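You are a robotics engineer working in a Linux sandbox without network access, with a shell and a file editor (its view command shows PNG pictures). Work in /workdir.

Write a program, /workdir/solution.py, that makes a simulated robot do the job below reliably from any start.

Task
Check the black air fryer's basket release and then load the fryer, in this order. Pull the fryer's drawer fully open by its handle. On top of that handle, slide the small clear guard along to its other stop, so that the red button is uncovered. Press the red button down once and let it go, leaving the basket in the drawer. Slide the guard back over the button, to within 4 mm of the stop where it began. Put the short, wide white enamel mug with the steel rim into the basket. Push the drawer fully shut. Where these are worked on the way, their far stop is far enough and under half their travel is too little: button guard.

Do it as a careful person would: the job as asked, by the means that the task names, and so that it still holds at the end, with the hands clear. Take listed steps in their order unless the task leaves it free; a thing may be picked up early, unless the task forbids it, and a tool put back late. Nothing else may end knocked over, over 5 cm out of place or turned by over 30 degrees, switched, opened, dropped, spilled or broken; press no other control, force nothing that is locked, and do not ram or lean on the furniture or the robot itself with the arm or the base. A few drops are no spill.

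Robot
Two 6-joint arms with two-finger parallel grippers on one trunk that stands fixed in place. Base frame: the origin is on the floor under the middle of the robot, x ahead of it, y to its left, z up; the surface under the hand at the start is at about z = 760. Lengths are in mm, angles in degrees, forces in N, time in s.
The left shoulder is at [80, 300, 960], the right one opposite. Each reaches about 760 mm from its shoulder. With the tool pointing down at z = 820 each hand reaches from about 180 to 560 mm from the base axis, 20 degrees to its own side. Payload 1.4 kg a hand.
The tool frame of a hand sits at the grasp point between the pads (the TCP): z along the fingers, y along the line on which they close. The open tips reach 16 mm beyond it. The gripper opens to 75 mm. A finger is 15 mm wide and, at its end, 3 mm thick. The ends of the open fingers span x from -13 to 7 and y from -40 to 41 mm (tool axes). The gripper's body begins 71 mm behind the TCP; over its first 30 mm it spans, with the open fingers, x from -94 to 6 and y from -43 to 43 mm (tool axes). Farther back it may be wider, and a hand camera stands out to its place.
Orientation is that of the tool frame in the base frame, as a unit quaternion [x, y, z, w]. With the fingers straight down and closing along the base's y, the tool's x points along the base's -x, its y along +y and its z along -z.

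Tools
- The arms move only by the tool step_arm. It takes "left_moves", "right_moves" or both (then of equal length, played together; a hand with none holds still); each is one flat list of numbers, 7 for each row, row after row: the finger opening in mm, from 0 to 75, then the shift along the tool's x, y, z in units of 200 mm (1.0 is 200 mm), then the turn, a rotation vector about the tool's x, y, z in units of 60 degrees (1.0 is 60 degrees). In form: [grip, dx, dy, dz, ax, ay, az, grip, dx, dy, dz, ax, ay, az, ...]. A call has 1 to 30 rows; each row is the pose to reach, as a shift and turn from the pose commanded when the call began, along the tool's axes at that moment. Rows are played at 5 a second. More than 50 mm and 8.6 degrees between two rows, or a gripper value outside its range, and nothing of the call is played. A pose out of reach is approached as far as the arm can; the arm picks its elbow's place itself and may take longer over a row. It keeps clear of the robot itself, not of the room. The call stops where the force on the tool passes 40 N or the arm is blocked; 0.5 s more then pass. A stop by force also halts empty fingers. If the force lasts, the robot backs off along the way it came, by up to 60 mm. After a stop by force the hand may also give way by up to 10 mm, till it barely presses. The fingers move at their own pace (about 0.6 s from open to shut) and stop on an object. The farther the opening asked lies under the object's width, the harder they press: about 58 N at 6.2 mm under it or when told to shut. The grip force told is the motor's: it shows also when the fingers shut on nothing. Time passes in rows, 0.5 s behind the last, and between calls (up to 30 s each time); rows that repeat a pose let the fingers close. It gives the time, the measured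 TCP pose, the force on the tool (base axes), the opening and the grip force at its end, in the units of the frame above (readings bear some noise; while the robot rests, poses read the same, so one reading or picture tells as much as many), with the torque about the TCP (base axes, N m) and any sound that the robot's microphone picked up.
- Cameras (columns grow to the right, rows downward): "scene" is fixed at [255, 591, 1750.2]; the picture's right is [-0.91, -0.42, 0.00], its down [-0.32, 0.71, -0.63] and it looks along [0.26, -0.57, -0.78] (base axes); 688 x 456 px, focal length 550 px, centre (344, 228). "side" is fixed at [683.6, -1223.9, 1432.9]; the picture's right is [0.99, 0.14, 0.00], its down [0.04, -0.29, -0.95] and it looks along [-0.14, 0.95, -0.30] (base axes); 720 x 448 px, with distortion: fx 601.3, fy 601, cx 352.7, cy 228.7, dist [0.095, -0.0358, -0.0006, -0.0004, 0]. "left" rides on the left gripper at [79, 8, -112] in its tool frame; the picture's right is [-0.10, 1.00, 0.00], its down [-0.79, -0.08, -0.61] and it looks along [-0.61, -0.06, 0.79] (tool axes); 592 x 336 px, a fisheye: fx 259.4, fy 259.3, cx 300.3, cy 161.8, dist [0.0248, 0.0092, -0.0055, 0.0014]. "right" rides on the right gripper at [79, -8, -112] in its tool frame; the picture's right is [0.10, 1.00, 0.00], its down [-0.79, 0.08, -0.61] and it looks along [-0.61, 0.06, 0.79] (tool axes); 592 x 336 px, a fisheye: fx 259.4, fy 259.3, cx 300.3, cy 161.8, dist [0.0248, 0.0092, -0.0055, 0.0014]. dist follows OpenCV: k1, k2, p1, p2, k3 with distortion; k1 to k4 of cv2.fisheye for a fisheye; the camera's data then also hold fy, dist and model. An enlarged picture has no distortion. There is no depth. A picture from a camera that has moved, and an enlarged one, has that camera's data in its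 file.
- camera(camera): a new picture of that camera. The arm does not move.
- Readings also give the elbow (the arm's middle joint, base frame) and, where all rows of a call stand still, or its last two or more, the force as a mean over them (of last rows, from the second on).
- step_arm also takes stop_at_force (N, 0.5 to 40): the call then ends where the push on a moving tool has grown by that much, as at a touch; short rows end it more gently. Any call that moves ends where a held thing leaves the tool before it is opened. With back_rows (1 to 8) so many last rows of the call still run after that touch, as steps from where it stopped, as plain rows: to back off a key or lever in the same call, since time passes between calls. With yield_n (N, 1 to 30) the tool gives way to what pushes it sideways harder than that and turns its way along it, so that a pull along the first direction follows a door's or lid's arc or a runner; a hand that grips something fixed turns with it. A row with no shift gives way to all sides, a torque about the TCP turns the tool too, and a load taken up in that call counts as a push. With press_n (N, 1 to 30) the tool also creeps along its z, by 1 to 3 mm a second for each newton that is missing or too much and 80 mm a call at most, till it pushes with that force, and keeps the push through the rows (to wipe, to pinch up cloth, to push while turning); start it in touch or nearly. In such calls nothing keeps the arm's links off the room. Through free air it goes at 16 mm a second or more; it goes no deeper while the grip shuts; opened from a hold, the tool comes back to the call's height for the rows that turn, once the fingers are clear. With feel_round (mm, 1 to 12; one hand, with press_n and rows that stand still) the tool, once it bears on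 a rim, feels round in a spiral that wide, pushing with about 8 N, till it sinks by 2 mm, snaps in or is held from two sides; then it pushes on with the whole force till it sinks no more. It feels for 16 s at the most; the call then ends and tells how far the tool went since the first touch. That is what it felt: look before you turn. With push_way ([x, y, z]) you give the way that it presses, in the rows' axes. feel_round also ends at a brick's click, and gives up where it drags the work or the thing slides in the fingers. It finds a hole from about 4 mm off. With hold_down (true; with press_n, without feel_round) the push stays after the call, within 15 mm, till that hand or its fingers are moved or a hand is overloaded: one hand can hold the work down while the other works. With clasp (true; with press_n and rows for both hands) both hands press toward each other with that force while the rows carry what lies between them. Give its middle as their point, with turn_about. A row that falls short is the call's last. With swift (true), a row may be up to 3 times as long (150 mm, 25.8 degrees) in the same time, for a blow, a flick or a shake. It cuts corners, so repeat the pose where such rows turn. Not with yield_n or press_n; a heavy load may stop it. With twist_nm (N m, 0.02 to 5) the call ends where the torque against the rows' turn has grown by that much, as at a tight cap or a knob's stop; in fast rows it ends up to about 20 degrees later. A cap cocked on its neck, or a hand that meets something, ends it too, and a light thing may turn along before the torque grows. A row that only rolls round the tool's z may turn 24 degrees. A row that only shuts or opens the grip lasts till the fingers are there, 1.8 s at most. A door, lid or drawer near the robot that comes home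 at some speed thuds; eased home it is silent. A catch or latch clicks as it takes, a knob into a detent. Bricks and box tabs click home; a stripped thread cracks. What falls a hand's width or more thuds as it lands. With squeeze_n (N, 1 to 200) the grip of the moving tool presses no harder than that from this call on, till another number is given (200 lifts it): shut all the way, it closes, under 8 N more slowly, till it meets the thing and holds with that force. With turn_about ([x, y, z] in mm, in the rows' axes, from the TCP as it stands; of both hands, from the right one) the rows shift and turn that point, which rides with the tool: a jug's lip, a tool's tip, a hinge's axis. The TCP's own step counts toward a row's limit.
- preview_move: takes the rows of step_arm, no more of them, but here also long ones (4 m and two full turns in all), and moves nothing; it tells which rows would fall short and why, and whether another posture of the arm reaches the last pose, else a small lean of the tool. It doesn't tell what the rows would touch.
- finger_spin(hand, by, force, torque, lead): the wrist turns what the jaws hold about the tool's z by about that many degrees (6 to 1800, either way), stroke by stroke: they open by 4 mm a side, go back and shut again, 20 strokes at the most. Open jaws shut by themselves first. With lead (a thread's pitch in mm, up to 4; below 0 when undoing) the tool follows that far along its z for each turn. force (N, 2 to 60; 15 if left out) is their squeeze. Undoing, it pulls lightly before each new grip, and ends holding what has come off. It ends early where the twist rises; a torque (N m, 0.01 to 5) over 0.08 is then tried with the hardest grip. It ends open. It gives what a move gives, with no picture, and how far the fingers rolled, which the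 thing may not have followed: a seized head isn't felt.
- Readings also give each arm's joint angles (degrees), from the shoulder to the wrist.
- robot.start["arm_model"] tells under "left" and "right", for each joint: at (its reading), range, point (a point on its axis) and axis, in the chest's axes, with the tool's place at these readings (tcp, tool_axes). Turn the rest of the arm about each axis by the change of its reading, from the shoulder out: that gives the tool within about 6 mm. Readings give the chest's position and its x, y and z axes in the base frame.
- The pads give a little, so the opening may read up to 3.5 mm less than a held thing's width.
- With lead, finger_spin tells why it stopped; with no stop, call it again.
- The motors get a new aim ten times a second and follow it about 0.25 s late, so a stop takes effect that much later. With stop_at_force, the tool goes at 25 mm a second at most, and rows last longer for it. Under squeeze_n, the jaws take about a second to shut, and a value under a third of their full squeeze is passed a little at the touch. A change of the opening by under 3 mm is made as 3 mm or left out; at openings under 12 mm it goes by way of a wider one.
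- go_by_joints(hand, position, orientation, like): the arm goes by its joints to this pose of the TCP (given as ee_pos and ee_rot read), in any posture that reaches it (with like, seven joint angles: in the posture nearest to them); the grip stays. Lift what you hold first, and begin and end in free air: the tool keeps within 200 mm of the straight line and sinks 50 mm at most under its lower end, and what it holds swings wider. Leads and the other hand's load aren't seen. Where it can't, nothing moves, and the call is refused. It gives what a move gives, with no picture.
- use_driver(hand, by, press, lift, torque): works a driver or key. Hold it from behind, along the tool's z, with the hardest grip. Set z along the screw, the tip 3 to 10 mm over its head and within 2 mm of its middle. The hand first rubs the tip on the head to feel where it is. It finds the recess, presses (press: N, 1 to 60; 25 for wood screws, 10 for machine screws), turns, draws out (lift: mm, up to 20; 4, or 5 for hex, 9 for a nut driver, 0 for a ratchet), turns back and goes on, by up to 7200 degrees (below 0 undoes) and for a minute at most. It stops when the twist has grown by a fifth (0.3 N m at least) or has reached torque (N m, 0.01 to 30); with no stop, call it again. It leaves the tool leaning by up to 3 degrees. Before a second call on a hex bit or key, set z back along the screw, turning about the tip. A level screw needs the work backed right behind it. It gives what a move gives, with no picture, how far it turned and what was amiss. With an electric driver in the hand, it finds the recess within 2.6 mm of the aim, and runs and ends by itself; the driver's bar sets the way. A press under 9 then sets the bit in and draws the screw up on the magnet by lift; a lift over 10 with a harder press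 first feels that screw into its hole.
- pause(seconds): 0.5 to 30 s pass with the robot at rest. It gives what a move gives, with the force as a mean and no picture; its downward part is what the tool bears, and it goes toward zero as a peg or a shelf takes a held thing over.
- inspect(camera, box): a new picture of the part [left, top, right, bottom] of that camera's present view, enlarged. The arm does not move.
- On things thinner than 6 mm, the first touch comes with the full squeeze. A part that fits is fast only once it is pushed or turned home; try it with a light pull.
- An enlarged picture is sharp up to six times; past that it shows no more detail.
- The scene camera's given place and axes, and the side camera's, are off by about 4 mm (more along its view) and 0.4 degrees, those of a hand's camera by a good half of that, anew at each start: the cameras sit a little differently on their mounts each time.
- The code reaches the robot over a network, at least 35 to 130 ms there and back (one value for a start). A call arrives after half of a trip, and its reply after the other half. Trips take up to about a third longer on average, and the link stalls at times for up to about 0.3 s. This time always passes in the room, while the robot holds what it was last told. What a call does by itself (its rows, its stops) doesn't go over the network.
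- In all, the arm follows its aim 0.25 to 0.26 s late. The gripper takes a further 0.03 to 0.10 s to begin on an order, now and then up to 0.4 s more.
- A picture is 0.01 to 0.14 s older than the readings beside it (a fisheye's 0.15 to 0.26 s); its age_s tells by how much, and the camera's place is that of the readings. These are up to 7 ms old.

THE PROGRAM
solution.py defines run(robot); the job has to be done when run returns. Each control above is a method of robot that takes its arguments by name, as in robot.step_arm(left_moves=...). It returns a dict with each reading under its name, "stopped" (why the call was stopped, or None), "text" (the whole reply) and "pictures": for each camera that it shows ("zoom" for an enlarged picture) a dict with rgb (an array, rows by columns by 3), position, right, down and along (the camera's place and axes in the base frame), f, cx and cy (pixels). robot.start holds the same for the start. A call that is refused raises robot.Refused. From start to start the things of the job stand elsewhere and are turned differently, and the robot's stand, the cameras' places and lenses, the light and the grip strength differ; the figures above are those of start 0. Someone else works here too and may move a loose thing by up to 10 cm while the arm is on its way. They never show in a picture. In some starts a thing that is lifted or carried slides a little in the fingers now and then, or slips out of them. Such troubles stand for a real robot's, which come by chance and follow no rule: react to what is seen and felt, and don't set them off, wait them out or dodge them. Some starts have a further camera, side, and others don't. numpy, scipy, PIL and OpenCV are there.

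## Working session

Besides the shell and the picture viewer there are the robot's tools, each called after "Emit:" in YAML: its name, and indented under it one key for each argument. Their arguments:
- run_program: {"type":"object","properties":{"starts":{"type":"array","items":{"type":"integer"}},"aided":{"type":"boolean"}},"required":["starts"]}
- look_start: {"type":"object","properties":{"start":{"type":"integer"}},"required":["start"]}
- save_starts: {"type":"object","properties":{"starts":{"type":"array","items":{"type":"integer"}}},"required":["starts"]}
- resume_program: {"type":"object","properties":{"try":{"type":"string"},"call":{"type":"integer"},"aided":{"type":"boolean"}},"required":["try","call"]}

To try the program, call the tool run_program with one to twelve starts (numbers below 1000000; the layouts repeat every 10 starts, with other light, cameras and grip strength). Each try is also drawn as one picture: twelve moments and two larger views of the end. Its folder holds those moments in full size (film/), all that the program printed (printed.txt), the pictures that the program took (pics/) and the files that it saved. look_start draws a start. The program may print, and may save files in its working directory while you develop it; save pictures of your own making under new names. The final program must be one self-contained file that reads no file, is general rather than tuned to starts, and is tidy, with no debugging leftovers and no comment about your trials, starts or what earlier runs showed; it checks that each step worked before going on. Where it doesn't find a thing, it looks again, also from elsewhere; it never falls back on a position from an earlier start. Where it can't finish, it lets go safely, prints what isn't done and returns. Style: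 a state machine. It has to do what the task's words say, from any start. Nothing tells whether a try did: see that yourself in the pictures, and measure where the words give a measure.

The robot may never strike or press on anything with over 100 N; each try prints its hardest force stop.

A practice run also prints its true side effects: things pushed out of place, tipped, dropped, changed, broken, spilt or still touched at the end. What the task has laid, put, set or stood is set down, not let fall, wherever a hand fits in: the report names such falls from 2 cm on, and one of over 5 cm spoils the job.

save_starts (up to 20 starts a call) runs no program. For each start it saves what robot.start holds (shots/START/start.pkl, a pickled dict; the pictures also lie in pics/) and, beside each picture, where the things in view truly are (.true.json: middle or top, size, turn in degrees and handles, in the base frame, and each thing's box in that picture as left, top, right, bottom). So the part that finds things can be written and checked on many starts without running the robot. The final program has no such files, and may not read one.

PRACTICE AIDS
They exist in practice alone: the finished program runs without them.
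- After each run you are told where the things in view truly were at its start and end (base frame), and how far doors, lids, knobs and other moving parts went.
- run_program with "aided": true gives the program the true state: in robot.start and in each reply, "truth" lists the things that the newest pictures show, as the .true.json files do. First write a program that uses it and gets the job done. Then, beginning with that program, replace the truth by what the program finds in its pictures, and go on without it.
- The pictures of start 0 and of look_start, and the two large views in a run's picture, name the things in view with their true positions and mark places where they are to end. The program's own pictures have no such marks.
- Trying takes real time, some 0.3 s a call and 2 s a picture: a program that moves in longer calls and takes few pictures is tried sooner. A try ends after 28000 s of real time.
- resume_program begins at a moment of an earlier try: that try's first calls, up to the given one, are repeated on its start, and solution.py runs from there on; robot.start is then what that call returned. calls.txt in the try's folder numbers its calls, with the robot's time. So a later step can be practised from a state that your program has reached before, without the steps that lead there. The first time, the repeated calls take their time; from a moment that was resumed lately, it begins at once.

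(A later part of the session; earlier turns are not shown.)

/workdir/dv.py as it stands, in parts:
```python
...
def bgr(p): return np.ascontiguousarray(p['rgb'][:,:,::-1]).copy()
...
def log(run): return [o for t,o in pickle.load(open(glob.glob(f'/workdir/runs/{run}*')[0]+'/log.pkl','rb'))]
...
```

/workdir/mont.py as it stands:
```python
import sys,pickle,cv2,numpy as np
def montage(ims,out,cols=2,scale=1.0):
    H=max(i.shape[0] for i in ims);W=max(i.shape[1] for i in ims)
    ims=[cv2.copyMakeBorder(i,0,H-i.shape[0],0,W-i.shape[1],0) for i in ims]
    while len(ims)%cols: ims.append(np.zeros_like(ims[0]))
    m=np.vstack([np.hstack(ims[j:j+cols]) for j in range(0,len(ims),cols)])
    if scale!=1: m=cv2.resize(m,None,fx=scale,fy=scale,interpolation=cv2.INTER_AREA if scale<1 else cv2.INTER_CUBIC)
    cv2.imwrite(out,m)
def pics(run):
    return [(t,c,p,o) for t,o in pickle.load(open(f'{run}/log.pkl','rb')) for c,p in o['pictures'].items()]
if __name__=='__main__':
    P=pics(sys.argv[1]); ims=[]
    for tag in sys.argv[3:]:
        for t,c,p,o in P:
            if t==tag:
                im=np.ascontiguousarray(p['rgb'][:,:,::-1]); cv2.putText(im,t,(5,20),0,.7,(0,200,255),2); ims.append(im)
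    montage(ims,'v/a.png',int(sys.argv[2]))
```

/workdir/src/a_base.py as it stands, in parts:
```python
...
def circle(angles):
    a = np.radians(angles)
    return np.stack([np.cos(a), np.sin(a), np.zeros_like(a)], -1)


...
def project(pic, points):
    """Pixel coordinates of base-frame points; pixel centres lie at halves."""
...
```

```bash
cd /workdir && cat src/d_mug.py src/f_plan.py src/z_dev.py
```

```text
# ---------------------------------------------------------------- finding the mug

def thin_lines(pic, scale):
    """How much each pixel stands out from both its sides, for lines as thin as the steel rim."""
    light = np.log(grey(pic, max(0.5, 0.5 * scale)) + 10)
    brush = disc(max(2, 3.5 * scale))
    return cv2.morphologyEx(light, cv2.MORPH_CLOSE, brush) - cv2.morphologyEx(light, cv2.MORPH_OPEN, brush)


def plan_view(pic, image, xs, ys, z):
    """An image of the camera's, laid onto a level plane; rows go with x and columns with y."""
    places = np.stack(np.broadcast_arrays(xs[:, None], ys[None], float(z)), -1)
    pixels = project(pic, places)
    return (sample(image, pixels) * inside(pic, pixels)).astype(np.float32)


def find_rims(pic, middle, half):
    """Places of thin, mug-sized rings on a pale ground within a square, with scores, the best first."""
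    cell, margin = 1.5, 60
    xs, ys = (np.arange(m - half - margin, m + half + margin, cell) for m in middle[:2])
    lines = plan_view(pic, thin_lines(pic, scale_at(pic, [*middle[:2], RIM_Z])), xs, ys, RIM_Z)
    light = plan_view(pic, grey(pic), xs, ys, RIM_Z)
    pale = cv2.blur((light > 0.4 * np.percentile(light, 80)).astype(np.float32), (3, 3))
    lines = np.tanh(lines / 0.25)
    rim = cv2.dilate(lines, np.ones((3, 3)))
    edge = int(margin / cell)

    def ring(image, radius):
        offsets = np.round(circle(np.arange(0, 360, 7.5))[:, :2] * radius / cell).astype(int) + edge
        return np.array([image[i:i + len(xs) - 2 * edge, j:j + len(ys) - 2 * edge] for i, j in offsets])

    beside = np.maximum(ring(lines, MUG_RADIUS - 10), ring(lines, MUG_RADIUS + 10))
    clean = np.minimum(ring(pale, MUG_RADIUS - 10), ring(pale, MUG_RADIUS + 10))
    scores = cv2.GaussianBlur(((ring(rim, MUG_RADIUS) - beside) * clean).mean(0), (0, 0), 0.8)
    found = []
    for _ in range(3):
        i, j = np.unravel_index(scores.argmax(), scores.shape)
        found.append((float(scores[i, j]), np.array([xs[i + edge], ys[j + edge], RIM_Z])))
        scores[max(0, i - 30):i + 30, max(0, j - 30):j + 30] = -1
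    return found


def fit_rim(pic, rim, pinch=np.zeros(3)):
    """The rim's pose near a guess, and the share of the rim that shows.

    pinch is the line along which fingers hold the mug, if any: it can only slide and pivot across that.
    """
    scale, light = scale_at(pic, rim.p), grey(pic)
    levels = (75 * np.log(light / 9 + 1)).astype(np.uint8)
    glint = cv2.absdiff(levels, cv2.medianBlur(levels, 2 * int(4.5 * scale) + 1))
    steel = cv2.GaussianBlur(np.tanh(glint / np.float32(14)), (0, 0), 0.8 * scale)
    pale = cv2.erode((light > 0.3 * np.percentile(light, 85)).astype(np.float32), np.ones((int(3 * scale) + 1,) * 2))
    ring, start = circle(np.arange(0, 360, 4.0)), rim

    def outline(pose):
        at = project(pic, pose.world(MUG_RADIUS * ring))
        along = np.roll(at, 1, 0) - np.roll(at, -1, 0)
        normals = along[:, ::-1] * [1, -1] / np.linalg.norm(along, axis=1, keepdims=True)
        return at, normals * np.sign(((at - at.mean(0)) * normals).sum())

    for reach in (9, 6, 3.5, 2):
        at, normals = outline(rim)
        steps = np.linspace(-reach, reach, 41) * scale
        pixels, aside = at[:, None] + steps[:, None] * normals[:, None], 4 * scale * normals[:, None]
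        values = (sample(steel, pixels) - sample(steel, pixels - aside)) * sample(pale, pixels - aside)
        found = at + steps[values.argmax(1), None] * normals
        trust = np.clip(values.max(1) / 0.4, 0, 1) * inside(pic, found)

        def misses(x):
            at, normals = outline(rim.nudged(np.r_[x, 0]))
            return ((at - found) * normals).sum(1) / scale

        def cost(x):
            pose = rim.nudged(np.r_[x, 0])
            shift, lean = pose.p - start.p, np.degrees(pose.R[:, 2] - start.R[:, 2])
            return np.r_[trust * softened(misses(x), reach / 4), lean / 5, shift / 50, 4 * shift @ pinch, lean @ pinch]

        x = least_squares(cost, np.zeros(5)).x
        share = np.mean(trust * (np.abs(misses(x)) < 1.0))
        rim = rim.nudged(np.r_[x, 0])
    return rim, share


YAWS = np.arange(0, 360, 5.0)


def handle_scores(pic, rim):
    """For each of YAWS, how plainly the picture shows the mug's handle pointing that way."""
    scale = scale_at(pic, rim.p)
    light = np.log(grey(pic, max(0.8, 0.4 * scale)) + 10)
    pale = cv2.erode((light > np.percentile(light, 80) - 1.1).astype(np.float32), np.ones((int(5 * scale) + 1,) * 2))
    r, z = PchipInterpolator(np.linspace(0, 1, 8), [(45, -9), (52, -8), (60, -11), (66, -19), (68, -30), (65, -41),
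                                                    (57, -51), (46, -58)])(np.linspace(0, 1, 20)).T
    straps = np.array([np.c_[r, np.full_like(r, v), z] for v in (-5.5, 5.5)])
    scores = []
    for yaw in YAWS:
        places = rim.nudged([0, 0, 0, 0, 0, yaw]).world(straps)
        at = project(pic, places)
        along = np.gradient(at, axis=1)
        normals = along[..., ::-1] * [1, -1] / (np.linalg.norm(along, axis=-1, keepdims=True) + 1e-9)
        values = sample(light, at[..., None, :] + np.arange(-2.5, 2.6, 0.5)[:, None] * scale * normals[..., None, :])
        strength = np.abs(np.diff(values[..., 2:] - values[..., :-2], axis=-1)).max(-1)
        sight = rim.local(places[..., None, :] + np.arange(0, 160, 4.0)[:, None] * unit(pic["position"] - rim.p))
        hidden = ((np.hypot(sight[..., 0], sight[..., 1]) < 44) & (sight[..., 2] < 4)).any(-1)
        scores.append(np.sum((np.tanh(strength / 0.03) - 0.45) * ~hidden * sample(pale, at) * inside(pic, at)))
    return gaussian_filter1d(scores, 1.0, mode="wrap")


def is_decided(votes):
    """Whether the scores for the handle single out one way."""
    elsewhere = np.abs(wrap(YAWS - YAWS[votes.argmax()])) > 30
    return votes.max() > max(votes[elsewhere].max(), 0) + 6


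def clutter(pic, mug):
    """A function that tells the sharpest edge on the table round some places, leaving out the mug's own."""
    cell = 3.0
    xs, ys = (np.arange(m - 450, m + 450, cell) for m in mug.p[:2])
    own = np.zeros(pic["rgb"].shape[:2], np.float32)
    ring = circle(np.arange(0, 360, 20.0)) * [66, 58, 0] + [12, 0, 0]
    outline = project(pic, mug.world(np.vstack([ring + 6 * UP, ring - MUG_HEIGHT * UP])))
    cv2.fillConvexPoly(own, cv2.convexHull(outline.astype(np.int32)), 1)
    light = cv2.GaussianBlur(np.log(plan_view(pic, grey(pic), xs, ys, TABLE) + 10), (0, 0), 1.0)
    sharp = np.hypot(*np.gradient(light)) + (light < np.percentile(light[light > 3], 80) - 0.7)
    sharp *= 1 - plan_view(pic, own, xs, ys, TABLE)
    near = cv2.dilate(sharp, disc(72 / cell))
    return lambda places: map_coordinates(near, ((places[:, :2] - [xs[0], ys[0]]) / cell).T, order=0, cval=1).max()


def pale_area(pic, middle, radius):
    """How many square mm of a level disc look pale."""
    cell = 2.0
    xs, ys = (np.arange(m - radius, m + radius, cell) for m in middle[:2])
    light = grey(pic)
    pale = plan_view(pic, light, xs, ys, middle[2]) > 0.45 * np.percentile(light, 95)
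    return cell ** 2 * np.sum(pale & (np.hypot(xs[:, None] - middle[0], ys - middle[1]) < radius))

# ---------------------------------------------------------------- planning

# Poses of the hands in the handle's axes.
HANDLE_GRASP = Pose([-38, 0, -56], tool_axes(0, 60))
HANDLE_PROP = Pose([-42.5, 5, -75], tool_axes(-90, 80, -13))
SIDE_VIEW = Pose([-30, 80, 62], tool_axes(-90, 56))
GRIP_VIEW = Pose([-48, 68, -38], tool_axes(-90, 80))
OVER_BUTTON = tool_axes(0, 30)

LIFTS = np.arange(40, 251, 30)  # heights above the table on the way up over the handle
RIM_OPENING = 44.0


def tip_at(u, w, v=0.0):
    """The right hand's pose with its fingertips at a place over the handle."""
    return Pose([u, v, w] - OVER_BUTTON @ FINGERTIP, OVER_BUTTON)


def hand_balls(opening):
    """The hand as balls in its own axes: x, y, z and a radius."""
    finger = [(0, 12, 2, 4), (-3, 0, 3, 5), (2, -15, 5, 5), (-16, -15, 4, 5), (1, -35, 8, 7), (-30, -35, 6, 6),
              (0, -55, 12, 8), (-30, -55, 12, 8), (-55, -55, 10, 8), (-72, -57, 10, 8), (-90, -58, 10, 8)]
    balls = [(x, s * (opening / 2 + out), z, r) for s in (-1, 1) for x, z, out, r in finger]
    balls += [(x, y, z, 11) for x in (-4, -30, -58, -84) for y in (-33, -11, 11, 33) for z in (-80, -92)]
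    balls += [(-44, 0, z, 31) for z in (-115, -145, -175, -205)]
    balls += [(x, 0, -125, 8) for x in (0, 20, 40, 60)] + [(88, 0, -123, 22)]
    return np.array(balls, float)


def mug_balls():
    """The mug as balls, from the middle of its rim, with x towards its handle."""
    wall = [(*36 * way[:2], z, 5.5) for way in circle(np.arange(0, 360, 30.0)) for z in (-4, -38, -71)]
    handle = [(56, 0, -14, 7), (64, 0, -24, 7), (64, 0, -42, 7), (54, 0, -56, 7)]
    return np.array(wall + handle + [(0, 0, -38, 38)], float)


def placed(pose, balls):
    return np.c_[pose.world(balls[:, :3]), balls[:, 3]]


def laden_balls(held):
    """The hand and the mug that it holds; held is the mug's pose in the hand's axes."""
    return np.vstack([hand_balls(4.0), placed(held, mug_balls())])


def beyond(a, b):
    """Signed distance to the region where both a and b are negative."""
    return np.hypot(np.maximum(a, 0), np.maximum(b, 0)) + np.minimum(np.maximum(a, b), 0)


def fryer_gap(fryer, drawn, poses, balls):
    """The least gap between balls that ride along some poses and the fryer with its drawer drawn out."""
    balls = np.vstack([placed(pose, balls) for pose in poses])
    u, v, w = (fryer.local(balls[:, :3]) + [drawn, 0, 0]).T
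    r, angle = np.hypot(u - BASKET_U, v), np.abs(np.arctan2(v, BASKET_U - u))
    inner = np.interp(w, [BASKET_FLOOR_W, BASKET_RIM_W], [88, 95])
    gaps = [beyond(np.maximum(inner - r, r - 107), w - BASKET_RIM_W),
            beyond(np.maximum(np.abs(r - 121.5) - 21.5, (angle - np.radians(56)) * r), w + 7),
            beyond(np.maximum(np.abs(u) - 22, np.abs(v) - 21), np.abs(w + 11) - 18),
            beyond(np.maximum(np.abs(u + 36) - 20, np.abs(v) - 19), np.abs(w + 53) - 43),
            beyond(np.hypot(u - BODY_U - drawn, v) - 95, w - 65) - 47]
    return float((np.min(gaps, axis=0) - balls[:, 3]).min())


def mug_gap(mug, poses, balls):
    """The least gap between balls that ride along some poses and a mug that stands on the table."""
    balls = np.vstack([placed(pose, balls) for pose in poses])
    d = balls[:, :3] - mug.p
    return float((beyond(np.hypot(d[:, 0], d[:, 1]) - 72, d[:, 2]) - balls[:, 3]).min())


def line(start, end):
    return [blend(start, end, share) for share in np.linspace(0, 1, int(apart(start, end)[0] / 20) + 2)]


def backed_off(grasp):
    """The pose from which the hand looks at the mug before it closes in."""
    return grasp.moved(15 * UP - 75 * grasp.R[:, 2])


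def short_of(pose, distance):
    """A pose a little higher, and drawn back on the level."""
    return pose.moved(25 * UP - distance * unit(pose.R[:, 2] * [1, 1, 0]))


def rim_grasps(arm, fryer, drawn, mug, leans, spare):
    """Poses that pinch the mug's rim away from its handle with so many mm to spare, the handiest first."""
    bearing = heading(mug.p - arm.linkage.base)
    options = []
    for lean, skew, side in product(leans, range(-60, 61, 10), (-1, 1)):
        axes = tool_axes(bearing + skew, lean)
        outward = side * axes[:, 1]
        from_handle = abs(wrap(heading(outward) - heading(mug.R[:, 0])))
        if from_handle > 45:
            cost = abs(skew) / 10 + max(0, 70 - from_handle) / 5
            options.append((cost, Pose(mug.p + (MUG_RADIUS - 0.7) * outward - GRASP_DEPTH * UP, axes)))
    for _, grasp in sorted(options, key=lambda option: option[0]):
        view = backed_off(grasp)
        if arm.reaches(grasp.moved(spare * circle(bearing) + 20 * UP)) and arm.reaches(view):
            way = line(arm.aloft(view), view) + line(view, grasp)
            if fryer_gap(fryer, drawn, way, hand_balls(RIM_OPENING)) > 17 + spare:
                yield grasp


def upward(arm, pose, held, heights):
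    """Poses that raise the held mug straight up, leaning forward no more than the arm needs; or None."""
    poses, least = [], 0
    forward = unit((pose.R[:, 2] - pose.R[:, 0]) * [1, 1, 0])
    for height in heights:
        raised = pose.moved(height * UP)
        middle = (raised @ held).world([0, 0, -MUG_HEIGHT / 2])
        for least in range(least, 41, 4):
            spin = turn(least * np.cross(forward, UP))
            leaning = Pose(middle + spin @ (raised.p - middle), spin @ raised.R)
            if arm.reaches(leaning.moved(6 * forward)):
                poses.append(leaning)
                break
        else:
            return None
    return poses


def plan_loading(arm, fryer, held):
    """The least gap on the way up from where the held mug stands best in the basket, and that way."""
    balls, hand = laden_balls(held), held.inverse()
    bottom = fryer.world([BASKET_U - DRAWER_TRAVEL, 0, BASKET_FLOOR_W + MUG_HEIGHT])
    straight = heading(bottom - arm.linkage.base) - heading(hand.R[:, 2] - hand.R[:, 0])
    options = []
    for skew in range(-45, 46, 5):
        upright = Pose(bottom, turn([0, 0, straight + skew])) @ hand
        poses = [upright.moved(fryer.R @ [u, v, 0]) for u, v in product(range(-24, 25, 4), repeat=2)]
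        options.append(max(((fryer_gap(fryer, DRAWER_TRAVEL, [pose], balls), pose) for pose in poses),
                           key=lambda option: option[0]))
    best = -np.inf, None
    for gap, pose in sorted(options, key=lambda option: -option[0]):
        way = gap > best[0] and upward(arm, pose, held, np.arange(0, 176, 25))
        if way and apart(way[0], pose)[1] < 5:
            best = max(best, (fryer_gap(fryer, DRAWER_TRAVEL, way, balls), way), key=lambda option: option[0])
    return best


def loading_grasp(arm, fryer, mug, spare):
    """The best grasp for taking a mug to the open basket, or None."""
    best = 8, None
    for grasp in islice(rim_grasps(arm, fryer, DRAWER_TRAVEL, mug, (22, 28), spare), 10):
        held = grasp.inverse() @ mug
        way = upward(arm, grasp, held, LIFTS)
        if way and fryer_gap(fryer, DRAWER_TRAVEL, way, laden_balls(held)) > 12 + spare:
            gap, _ = plan_loading(arm, fryer, held)
            if gap > best[0] + 1:
                best = gap, grasp
    return best[1]


def in_the_way(fryer, mug):
    """Whether the drawer, or a hand that works on it, would come too near a mug."""
    handles = [fryer.moved(-drawn * fryer.R[:, 0]) for drawn in np.arange(0, DRAWER_TRAVEL + 46, 20)]
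    hands = [handle @ HANDLE_GRASP for handle in handles]
    hands += [fryer @ HANDLE_PROP.moved([-DRAWER_TRAVEL, v, 0]) for v in (0, 30, 60)]
    return (mug_gap(mug, hands, hand_balls(60)) < 18
            or min(fryer_gap(fryer, drawn, [mug], mug_balls()) for drawn in np.linspace(0, DRAWER_TRAVEL, 12)) < 15)


def plan_move(right, left, fryer, drawn, mug, crowding):
    """The right hand's grasp on the mug and its pose at a free spot where the mug stands better, or None."""
    spots = [mug.p + [x, y, 0] for x, y in product(range(-300, 301, 20), repeat=2) if np.hypot(x, y) > 35]
    spots = [spot for spot in spots if np.linalg.norm((spot - left.linkage.base)[:2]) < 540
             and crowding(spot[None]) < 0.05
             and fryer_gap(fryer, DRAWER_TRAVEL, [Pose(spot, mug.R)], np.array([[0, 0, -30, 90.0]])) > 0
             and not in_the_way(fryer, Pose(spot, mug.R))]
    spots.sort(key=lambda spot: np.linalg.norm(spot - mug.p) + 150 * (crowding(np.linspace(mug.p, spot, 12)) > 0.1))
    grasps = list(islice(rim_grasps(right, fryer, drawn, mug, (8, 20), 8), 12))
    for spare, spot in product((25, 12), spots[:150:3]):
        for grasp in grasps:
            goal = grasp.moved(spot - mug.p)
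            way = line(grasp, goal) + line(goal, backed_off(goal)) + line(backed_off(goal), goal.moved(200 * UP))
            if (right.reaches(goal.moved(30 * UP)) and right.reaches(backed_off(goal))
                    and fryer_gap(fryer, drawn, way, hand_balls(RIM_OPENING)) > 25
                    and fryer_gap(fryer, drawn, line(mug, Pose(spot, mug.R)), mug_balls() + [0, 0, 15, 0]) > 12):
                if loading_grasp(left, fryer, Pose(spot, mug.R), spare):
                    return grasp, goal
                break
    return None

import pickle, io, contextlib, traceback, sys
LOG=[]; OUT=[]; LAST={}
def fmt(x):
    if isinstance(x,(tuple,list)): return '('+' '.join(fmt(y) for y in x)+')'
    if isinstance(x,np.ndarray): return np.array2string(x,precision=1,suppress_small=True,max_line_width=200)
    if isinstance(x,(float,np.floating)): return f'{x:.2f}'
    return str(x)
def note(*a):
    T=LAST.get('T',{}); st=''
    if T: st=' || '+' '.join(str(T.get(k,{}).get('now')) for k in('air fryer drawer','button guard','basket release button'))+' '+str(T.get('basket release button',{}).get('centre'))+' '+str([T.get('enamel mug',{}).get(k) for k in('centre','tilt')])
    OUT.append(f'{len(LOG):3d} '+' '.join(fmt(x) for x in a)+(st if st!=LAST.get('st') else '')); LAST['st']=st
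def things(o):
    t=o.get('truth') or []
    return {x['name']:x for x in (t if isinstance(t,list) else t['things'])}
def truemug(o):
    t=things(o)['enamel mug']; R=turn([0,0,t['yaw']]); return Pose(np.r_[t['centre'][:2],RIM_Z]-14.5*R[:,0],R)
def boxat(p,X,r):
    h=r*scale_at(p,X); H,W=p['rgb'].shape[:2]; c=np.clip(project(p,X),h,[W-h,H-h]); return np.r_[c-h,c+h].astype(int).tolist()
class Spy:
    def __init__(s,r): s._r=r; s.start=r.start; s.Refused=r.Refused; LOG.append(('start',dict(r.start)))
    def __getattr__(s,n):
        f=getattr(s._r,n)
        def g(**k):
            o=f(**k); fr=sys._getframe(1); names=[]
            while fr: names.append(fr.f_code.co_name); fr=fr.f_back
            d=dict(o); d['args']=k; d['stack']=names[:7]; LOG.append((str(len(LOG)),d))
            LAST.setdefault('T',{}).update(things(o))
            if o.get('stopped'): note('STOP',o['stopped'])
            for l in o['text'].split('\n'):
                if 'sound' in l.lower() or 'heard' in l.lower(): note('SOUND',l[:150])
            return o
        return g
_run=run
def run(robot):
    try: _run(Spy(robot))
    except Exception:
        OUT.append(traceback.format_exc()); print(traceback.format_exc()[-400:])
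    finally:
        open('out.txt','w').write('\n'.join(OUT)+'\n'); pickle.dump(LOG,open('log.pkl','wb'))
```

```bash
cd /workdir && cat runs/018_start3155/out.txt | cut -c1-220 | head -40; python3 trace.py 018_start3155 left 207 232; cat trace.py show.py
```

```text
  1 == survey
  2 lens left [ 4.1 -0.  -4.6] || 0.0 0.0 -0.0 [579.0, 69.0, 950.0] [[380.0, -175.0, 799.0], 0]
  4 lens right [-0.7 -2.3  2. ]
  8 fryer [569.9  72.9 955. ] 35.79
  8 == find_mug
 12 guess 0.59 [ 376.1 -180.5  836.5] (0.71 [ 376.1 -180.5  836.5])
 12 votes 115.00 6.34 False
 13 guess 1.00 [ 376.1 -180.5  836.5] (0.76 [ 389.6 -191.   836.5])
 13 votes 115.00 6.34 True
 14 == move_mug
 16 move [ 376.1 -180.5  836.5] [ 390.  -217.3  824.5] [ 310.  -217.3  824.5] 20.71
 21 rim right 0.48 [10.5 -2.8  1.9] [ 1.9 -5.1 -0. ] 0.70
 21 votes 115.00 15.59 115.00 12.42
 26 rim right 0.54 [ 3.4 -0.8 -1.6] [ 1.1 -1.1  0. ] 0.72
 26 votes 115.00 21.48 115.00 13.68
 29 mug grip 5.00 || 0.0 0.0 -0.0 [579.0, 69.0, 950.0] [[381.0, -175.0, 800.0], 1]
 30 held [-0.4 -4.9 -2.1] [ 2.  -1.2  0. ] 0.51 5.00 [-6.3 39.3 -9.1]
 30 height -2.03
 33 held [-0.   0.4 -0. ] [ 0.9 -1.   0. ] 0.56 5.00 [-5.9 39.2 -9.1] || 0.0 0.0 -0.0 [579.0, 69.0, 950.0] [[381.0, -175.0, 814.0], 2]
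 35 held [ 0.   0.3 -0.3] [-0.7 -0.3  0. ] 0.51 5.00 [-5.6 39.2 -8.9] || 0.0 0.0 -0.0 [579.0, 69.0, 950.0] [[284.0, -176.0, 814.0], 1]
 35 foot 11.82 -2.96 [ 6.9  0.  -1.9]
 36 foot 9.66 1.44 [-0.6 -0.7  0.7] || 0.0 0.0 -0.0 [579.0, 69.0, 950.0] [[287.0, -175.0, 811.0], 0]
 37 foot 3.67 1.33 [-0.2 -0.6  0.8] || 0.0 0.0 -0.0 [579.0, 69.0, 950.0] [[287.0, -175.0, 805.0], 1]
 38 foot 1.27 1.13 [0.5 0.7 0.3] || 0.0 0.0 -0.0 [579.0, 69.0, 950.0] [[287.0, -175.0, 803.0], 1]
 39 foot -1.33 0.53 [-2.8 -1.   0.8] || 0.0 0.0 -0.0 [579.0, 69.0, 950.0] [[287.0, -175.0, 800.0], 1]
 41 == find_mug || 0.0 0.0 -0.0 [579.0, 69.0, 950.0] [[286.0, -175.0, 799.0], 0]
 47 guess 0.54 [ 281.6 -182.   836.5] (0.66 [ 281.6 -182.   836.5])
 47 votes 115.00 8.95 True
 48 == open_drawer
 52 button right [ 2.7 -3.2  6.3]
 53 sight [ 9.5  0.2 -2.5] [ 1.9 -4.1 -2. ] 0.83
 57 grasp 34.40
 66 crack False 7.87 [ 5.4  3.2 -0.3] || 18.9 0.0 -0.0 [564.0, 58.0, 950.0] [[286.0, -175.0, 799.0], 0]
 86 pulled True [-236.     2.3   -0.9] 12.49 [20.  15.1 -4.3] || 235.0 0.0 -0.0 [387.0, -66.0, 950.0] [[286.0, -175.0, 799.0], 0]
 89 == open_guard
 92 button right [-1.5 -0.2 -2. ]
 93 sight [ 0.6 -0.1  2.3] [-0.   0.3 -0.2] 0.98
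 96 sight [ 0.1 -0.3  0.3] [-0. -0. -0.] 0.98
 96 guard (-0.25 1.57 3.44)
 99 sight [ 0.2 -0.   0.3] [0.1 0.1 0.1] 0.97
207 move/come_over/park [303.4, 8.4, 1041.0] [0.0, 1.1, -2.9] 56.5 dr 233.9 950.0 [286.0, -175.0, 799.0] 0 115.0 
208 travel/come_over/park [336.5, 346.2, 1044.0] [-4.1, -1.1, -2.6] 56.5 dr 233.9 950.0 [286.0, -175.0, 799.0] 0 115.0 
209 move/come_over/park [336.5, 346.0, 1044.1] [-3.1, -1.3, -2.2] 56.5 dr 233.9 950.0 [286.0, -175.0, 799.0] 0 115.0 
210 move/come_over/park [336.5, 346.1, 1044.1] [-2.6, -1.8, -2.5] 56.5 dr 233.9 950.0 [286.0, -175.0, 799.0] 0 115.0 
213 move/come_over/park [336.6, 346.1, 1044.2] [-2.5, -1.1, -1.4] 56.5 dr 233.9 950.0 [286.0, -175.0, 799.0] 0 115.0 
214 move/come_over/park [336.6, 346.2, 1044.2] [-2.2, -1.2, -1.7] 56.5 dr 233.9 950.0 [286.0, -175.0, 799.0] 0 115.0 
215 approach_mug/take_mug/run [336.6, 346.4, 1044.3] [-1.0, -1.1, -1.0] 44.5 dr 233.9 950.0 [286.0, -175.0, 799.0] 0 115.0 
216 travel/come_over/approach_mug [240.9, -154.9, 1049.3] [1.0, -1.9, 2.0] 44.5 dr 233.9 950.0 [286.0, -175.0, 799.0] 0 115.0 
217 move/come_over/approach_mug [239.1, -156.5, 924.1] [-3.2, 8.2, -1.4] 44.5 dr 233.9 950.0 [286.0, -175.0, 799.0] 0 115.0 
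220 move/pick/take_mug [249.8, -152.3, 920.7] [-0.6, -1.4, 1.0] 44.5 dr 233.9 950.0 [286.0, -175.0, 799.0] 0 115.0 
221 move/go/pick [252.3, -164.3, 884.7] [0.9, -0.7, 2.3] 44.5 dr 233.9 950.0 [233.0, -167.0, 799.0] 0 114.0 
222 push/settle/go [251.3, -162.8, 876.8] [-0.1, -2.1, 1.2] 44.5 dr 233.9 950.0 [233.0, -167.0, 799.0] 0 114.0 
225 move/go/pick [207.1, -188.7, 837.8] [-1.5, 10.9, 0.1] 44.5 dr 233.9 950.0 [211.0, -176.0, 803.0] 7 119.0 
226 push/settle/go [206.9, -188.6, 836.9] [2.0, -2.8, 1.5] 44.5 dr 233.9 950.0 [210.0, -176.0, 803.0] 7 119.0 
227 push/settle/go [206.8, -188.6, 836.6] [0.9, 0.3, 2.4] 44.5 dr 233.9 950.0 [210.0, -176.0, 803.0] 7 119.0 
228 push/settle/go [206.8, -188.5, 836.6] [1.2, -0.3, 1.5] 44.5 dr 233.9 950.0 [210.0, -176.0, 803.0] 7 119.0 
229 pick/take_mug/run [204.4, -186.8, 832.3] [-1.5, 5.0, -0.1] 0.0 dr 233.9 950.0 [213.0, -175.0, 799.0] 0 119.0 
230 withdraw/recover/run [204.4, -186.8, 832.2] [-1.6, 4.2, -0.2] 0.0 dr 233.9 950.0 [213.0, -175.0, 799.0] 0 119.0 
231 withdraw/recover/run [204.4, -186.8, 832.2] [-1.4, 3.6, -0.2] 0.0 dr 233.9 950.0 [213.0, -175.0, 799.0] 0 119.0 
232 move/come_over/park [204.3, -186.8, 832.2] [-0.9, 4.5, 0.6] 0.0 dr 233.9 950.0 [213.0, -175.0, 799.0] 0 119.0 
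from dv import *
run,hand,a,b=sys.argv[1],sys.argv[2],int(sys.argv[3]),int(sys.argv[4]); L=log(run); T={}
for k,o in enumerate(L):
    t=o.get('truth') or []; T.update({x['name']:x for x in (t if isinstance(t,list) else t['things'])})
    if a<=k<=b and hand+'_ee_pos' in o:
        m=T['enamel mug']
        print(k,'/'.join(o['stack'][2:5])[:30],o[hand+'_ee_pos'],o[hand+'_ft_force'],o[hand+'_width'],'dr',T['air fryer drawer']['now'],T['basket release button']['centre'][2],m['centre'],m['tilt'],m['yaw'],np.round(o[hand+'_joint angles']).astype(int)[[0,1,3,4,5,6]] if len(sys.argv)>5 else '')
from dv import *
run=sys.argv[1]; run=glob.glob(f'runs/{run}*')[0]
L=pickle.load(open(run+'/log.pkl','rb'))
if len(sys.argv)==2:
    print(' '.join(f"{t}:{o['args'].get('camera','')[:2]}/{o['stack'][1]}" for t,o in L[1:] if o.get('pictures')))
else:
    ims=[label(bgr(list(L[int(k)][1]['pictures'].values())[0]),k) for k in sys.argv[4:]]
    montage(ims,'v/a.png',int(sys.argv[2]),float(sys.argv[3]))
```

```bash
cd /workdir && python3 show.py 018_start3155 | tr ' ' '\n' | sed -n '40,90p' | tr '\n' ' '; python3 show.py 018_start3155 3 0.8 224 225 248 249 250 260 273 274 283
```

```text
212:sc/find_mug 218:le/sight_mug 219:le/sight_mug 223:le/sight_mug 224:le/sight_mug 239:sc/<genexpr> 242:le/check_basket 247:sc/find_mug 248:sc/find_mug 249:si/find_mug 253:ri/find_mug 256:ri/find_mug 259:ri/find_mug 265:le/find_mug 272:le/sight_mug 273:le/sight_mug 281:le/sight_mug 282:le/sight_mug 287:le/sight_held 293:le/sight_held 295:le/sight_held 297:le/sight_held 307:sc/<genexpr> 310:le/check_basket 315:sc/find_mug 316:sc/find_mug 317:si/find_mug 321:ri/find_mug 324:ri/find_mug 327:ri/find_mug 333:le/find_mug 340:le/sight_mug 341:le/sight_mug 347:le/sight_mug 348:le/sight_mug 360:sc/<genexpr> 363:le/check_basket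 369:sc/find_mug 370:sc/find_mug 371:si/find_mug 375:ri/find_mug 378:ri/find_mug 381:ri/find_mug 387:le/find_mug 394:le/sight_mug 395:le/sight_mug 398:le/sight_mug 399:le/sight_mug 411:sc/<genexpr> 414:le/check_basket 419:sc/find_mug Traceback (most recent call last):
  File "/workdir/show.py", line 7, in <module>
    ims=[label(bgr(list(L[int(k)][1]['pictures'].values())[0]),k) for k in sys.argv[4:]]
                   ~~~~~~~~~~~~~~~~~~~~~~~~~~~~~~~~~~~~~~~^^^
IndexError: list index out of range
```

View /workdir/v/a.png

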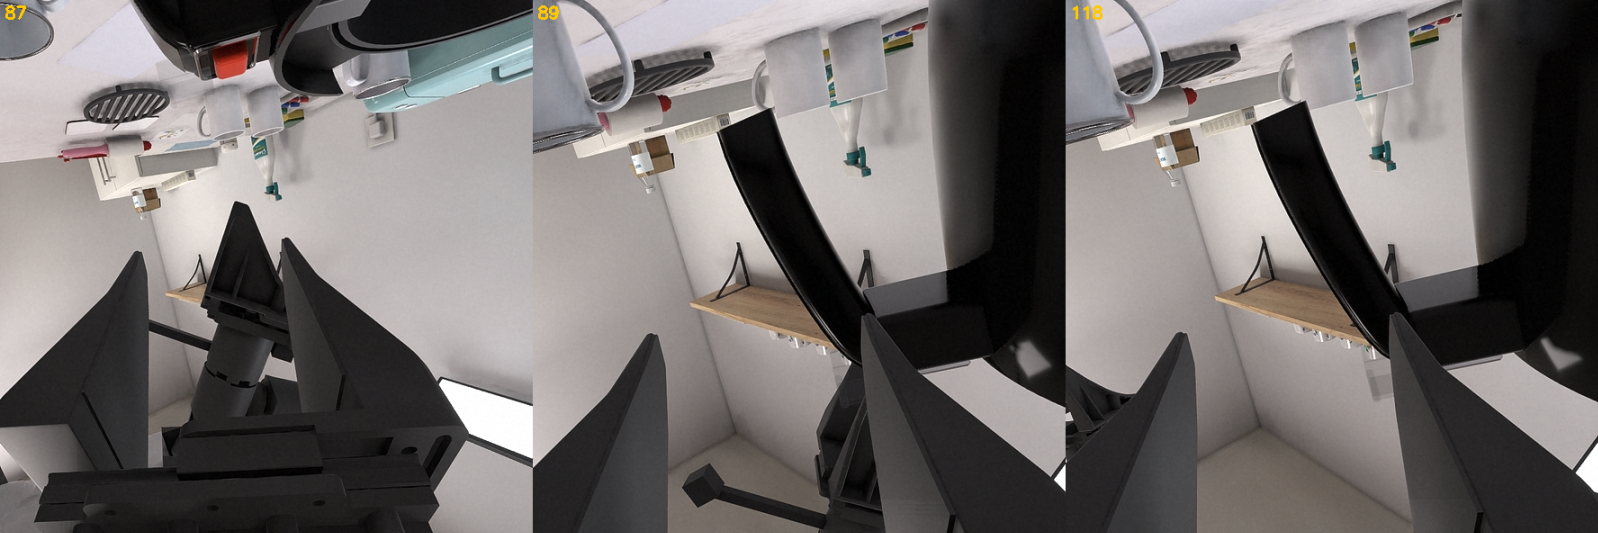

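```bash
cd /workdir && python3 show.py 018_start3155 3 0.75 219 223 224 247 248 259 272 281 394
```

```text
(no output)
```

View /workdir/v/a.png

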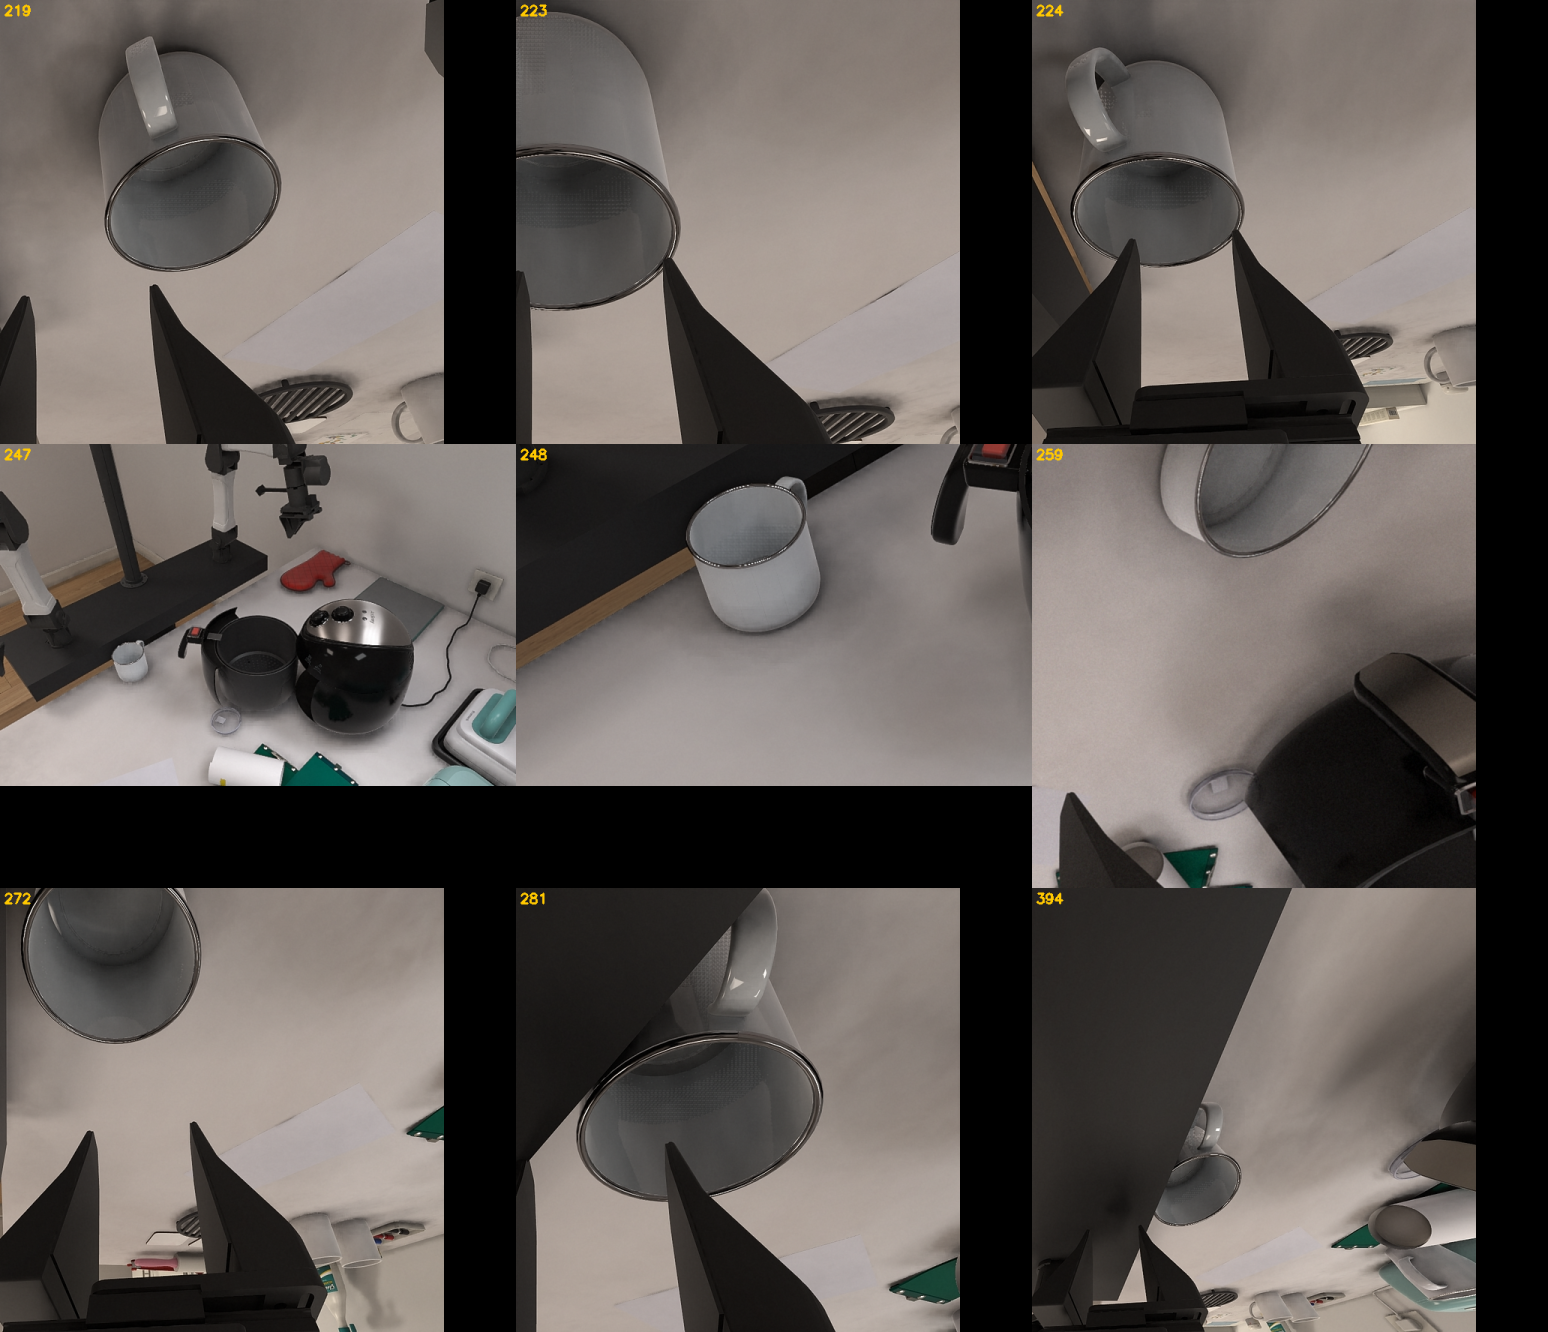

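```bash
cd /workdir && cat dv.py && cat > t_plate.py <<'E'
from dv import *
L=log('018_start3155')
p=L[247]['pictures']['scene']
im=bgr(p); im=cv2.resize(im[60:400,0:420],None,fx=3,fy=3,interpolation=cv2.INTER_CUBIC)
im=(255*(im/255.)**0.55).astype(np.uint8)
for z,c in((760,(0,255,0)),(800,(0,0,255)),(830,(255,0,0))):
  for x in(100,150):
    q=(project(p,[[x,y,z] for y in np.linspace(-450,450,10)])-[0,60])*3
    for a in q: cv2.circle(im,tuple(a.astype(int)),2 if x==100 else 4,c,-1)
cv2.imwrite('v/a.png',im)
E
python3 t_plate.py
```

```text
import glob,pickle,sys,json,time
for _f in sorted(glob.glob('/workdir/src/[a-y]_*.py')): exec(compile(open(_f).read(),_f,'exec'))
from mont import montage,pics
np.set_printoptions(precision=2,suppress=True,linewidth=200)
F35=turn([0,0,35])
BTN=[[629,69],[629,119],[629,169],[579,119],[579,119],[579,69],[579,119],[629,119],[579,119],[629,169]]
MUGS=[(286,-230,-27),(459,-97,42),(281,-230,-98),(331,-221,35),(354,-318,98),(380,-175,117),(343,-131,21),(409,-181,-108),(243,-164,146),(392,-163,-159)]
def mugtrue(i):
    x,y,a=MUGS[i%10]; a=np.radians(a); return np.array([x-14.5*np.cos(a),y-14.5*np.sin(a)])
def starts():
    for i in sorted(int(d.split('/')[-1]) for d in glob.glob('/workdir/shots/*')):
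        yield i,pickle.load(open(f'/workdir/shots/{i}/start.pkl','rb'))
def bgr(p): return np.ascontiguousarray(p['rgb'][:,:,::-1]).copy()
def dots(im,px,c=(0,255,0),r=1):
    for q in np.atleast_2d(px):
        if np.all(np.abs(q)<1e4): cv2.circle(im,(int(q[0]),int(q[1])),r,c,-1)
    return im
def label(im,t): cv2.putText(im,str(t),(5,20),0,.6,(0,200,255),2); return im
def log(run): return [o for t,o in pickle.load(open(glob.glob(f'/workdir/runs/{run}*')[0]+'/log.pkl','rb'))]
def pic_of(L,k): return list(L[k]['pictures'].values())[0]
def reading(L,k,h):
    while h+'_ee_pos' not in L[k]: k-=1
    return Pose(L[k][h+'_ee_pos'],Rotation.from_quat(L[k][h+'_ee_rot']).as_matrix())
def rectify(p,o,a,b,ra,rb,s,grid=10,gain=1):
    A,B=np.meshgrid(np.arange(ra[0],ra[1],1/s),np.arange(rb[1],rb[0],-1/s))
    uv=project(p,o+A[...,None]*a+B[...,None]*b).astype(np.float32)-.5
    im=cv2.remap(bgr(p),uv[...,0],uv[...,1],cv2.INTER_CUBIC); im=(255*(im/255.)**(1/gain)).astype(np.uint8)
    for x in range(int(np.ceil(ra[0]/grid))*grid,int(ra[1]),grid):
        px=int((x-ra[0])*s); im[:,px]=im[:,px]*.6+np.array([0,100,0]); cv2.putText(im,str(x),(px+1,10),0,.35,(0,255,255),1)
    for y in range(int(np.ceil(rb[0]/grid))*grid,int(rb[1]),grid):
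        py=min(int((rb[1]-y)*s),im.shape[0]-1); im[py]=im[py]*.6+np.array([0,100,0]); cv2.putText(im,str(y),(1,py-1),0,.35,(0,255,255),1)
    return im
```

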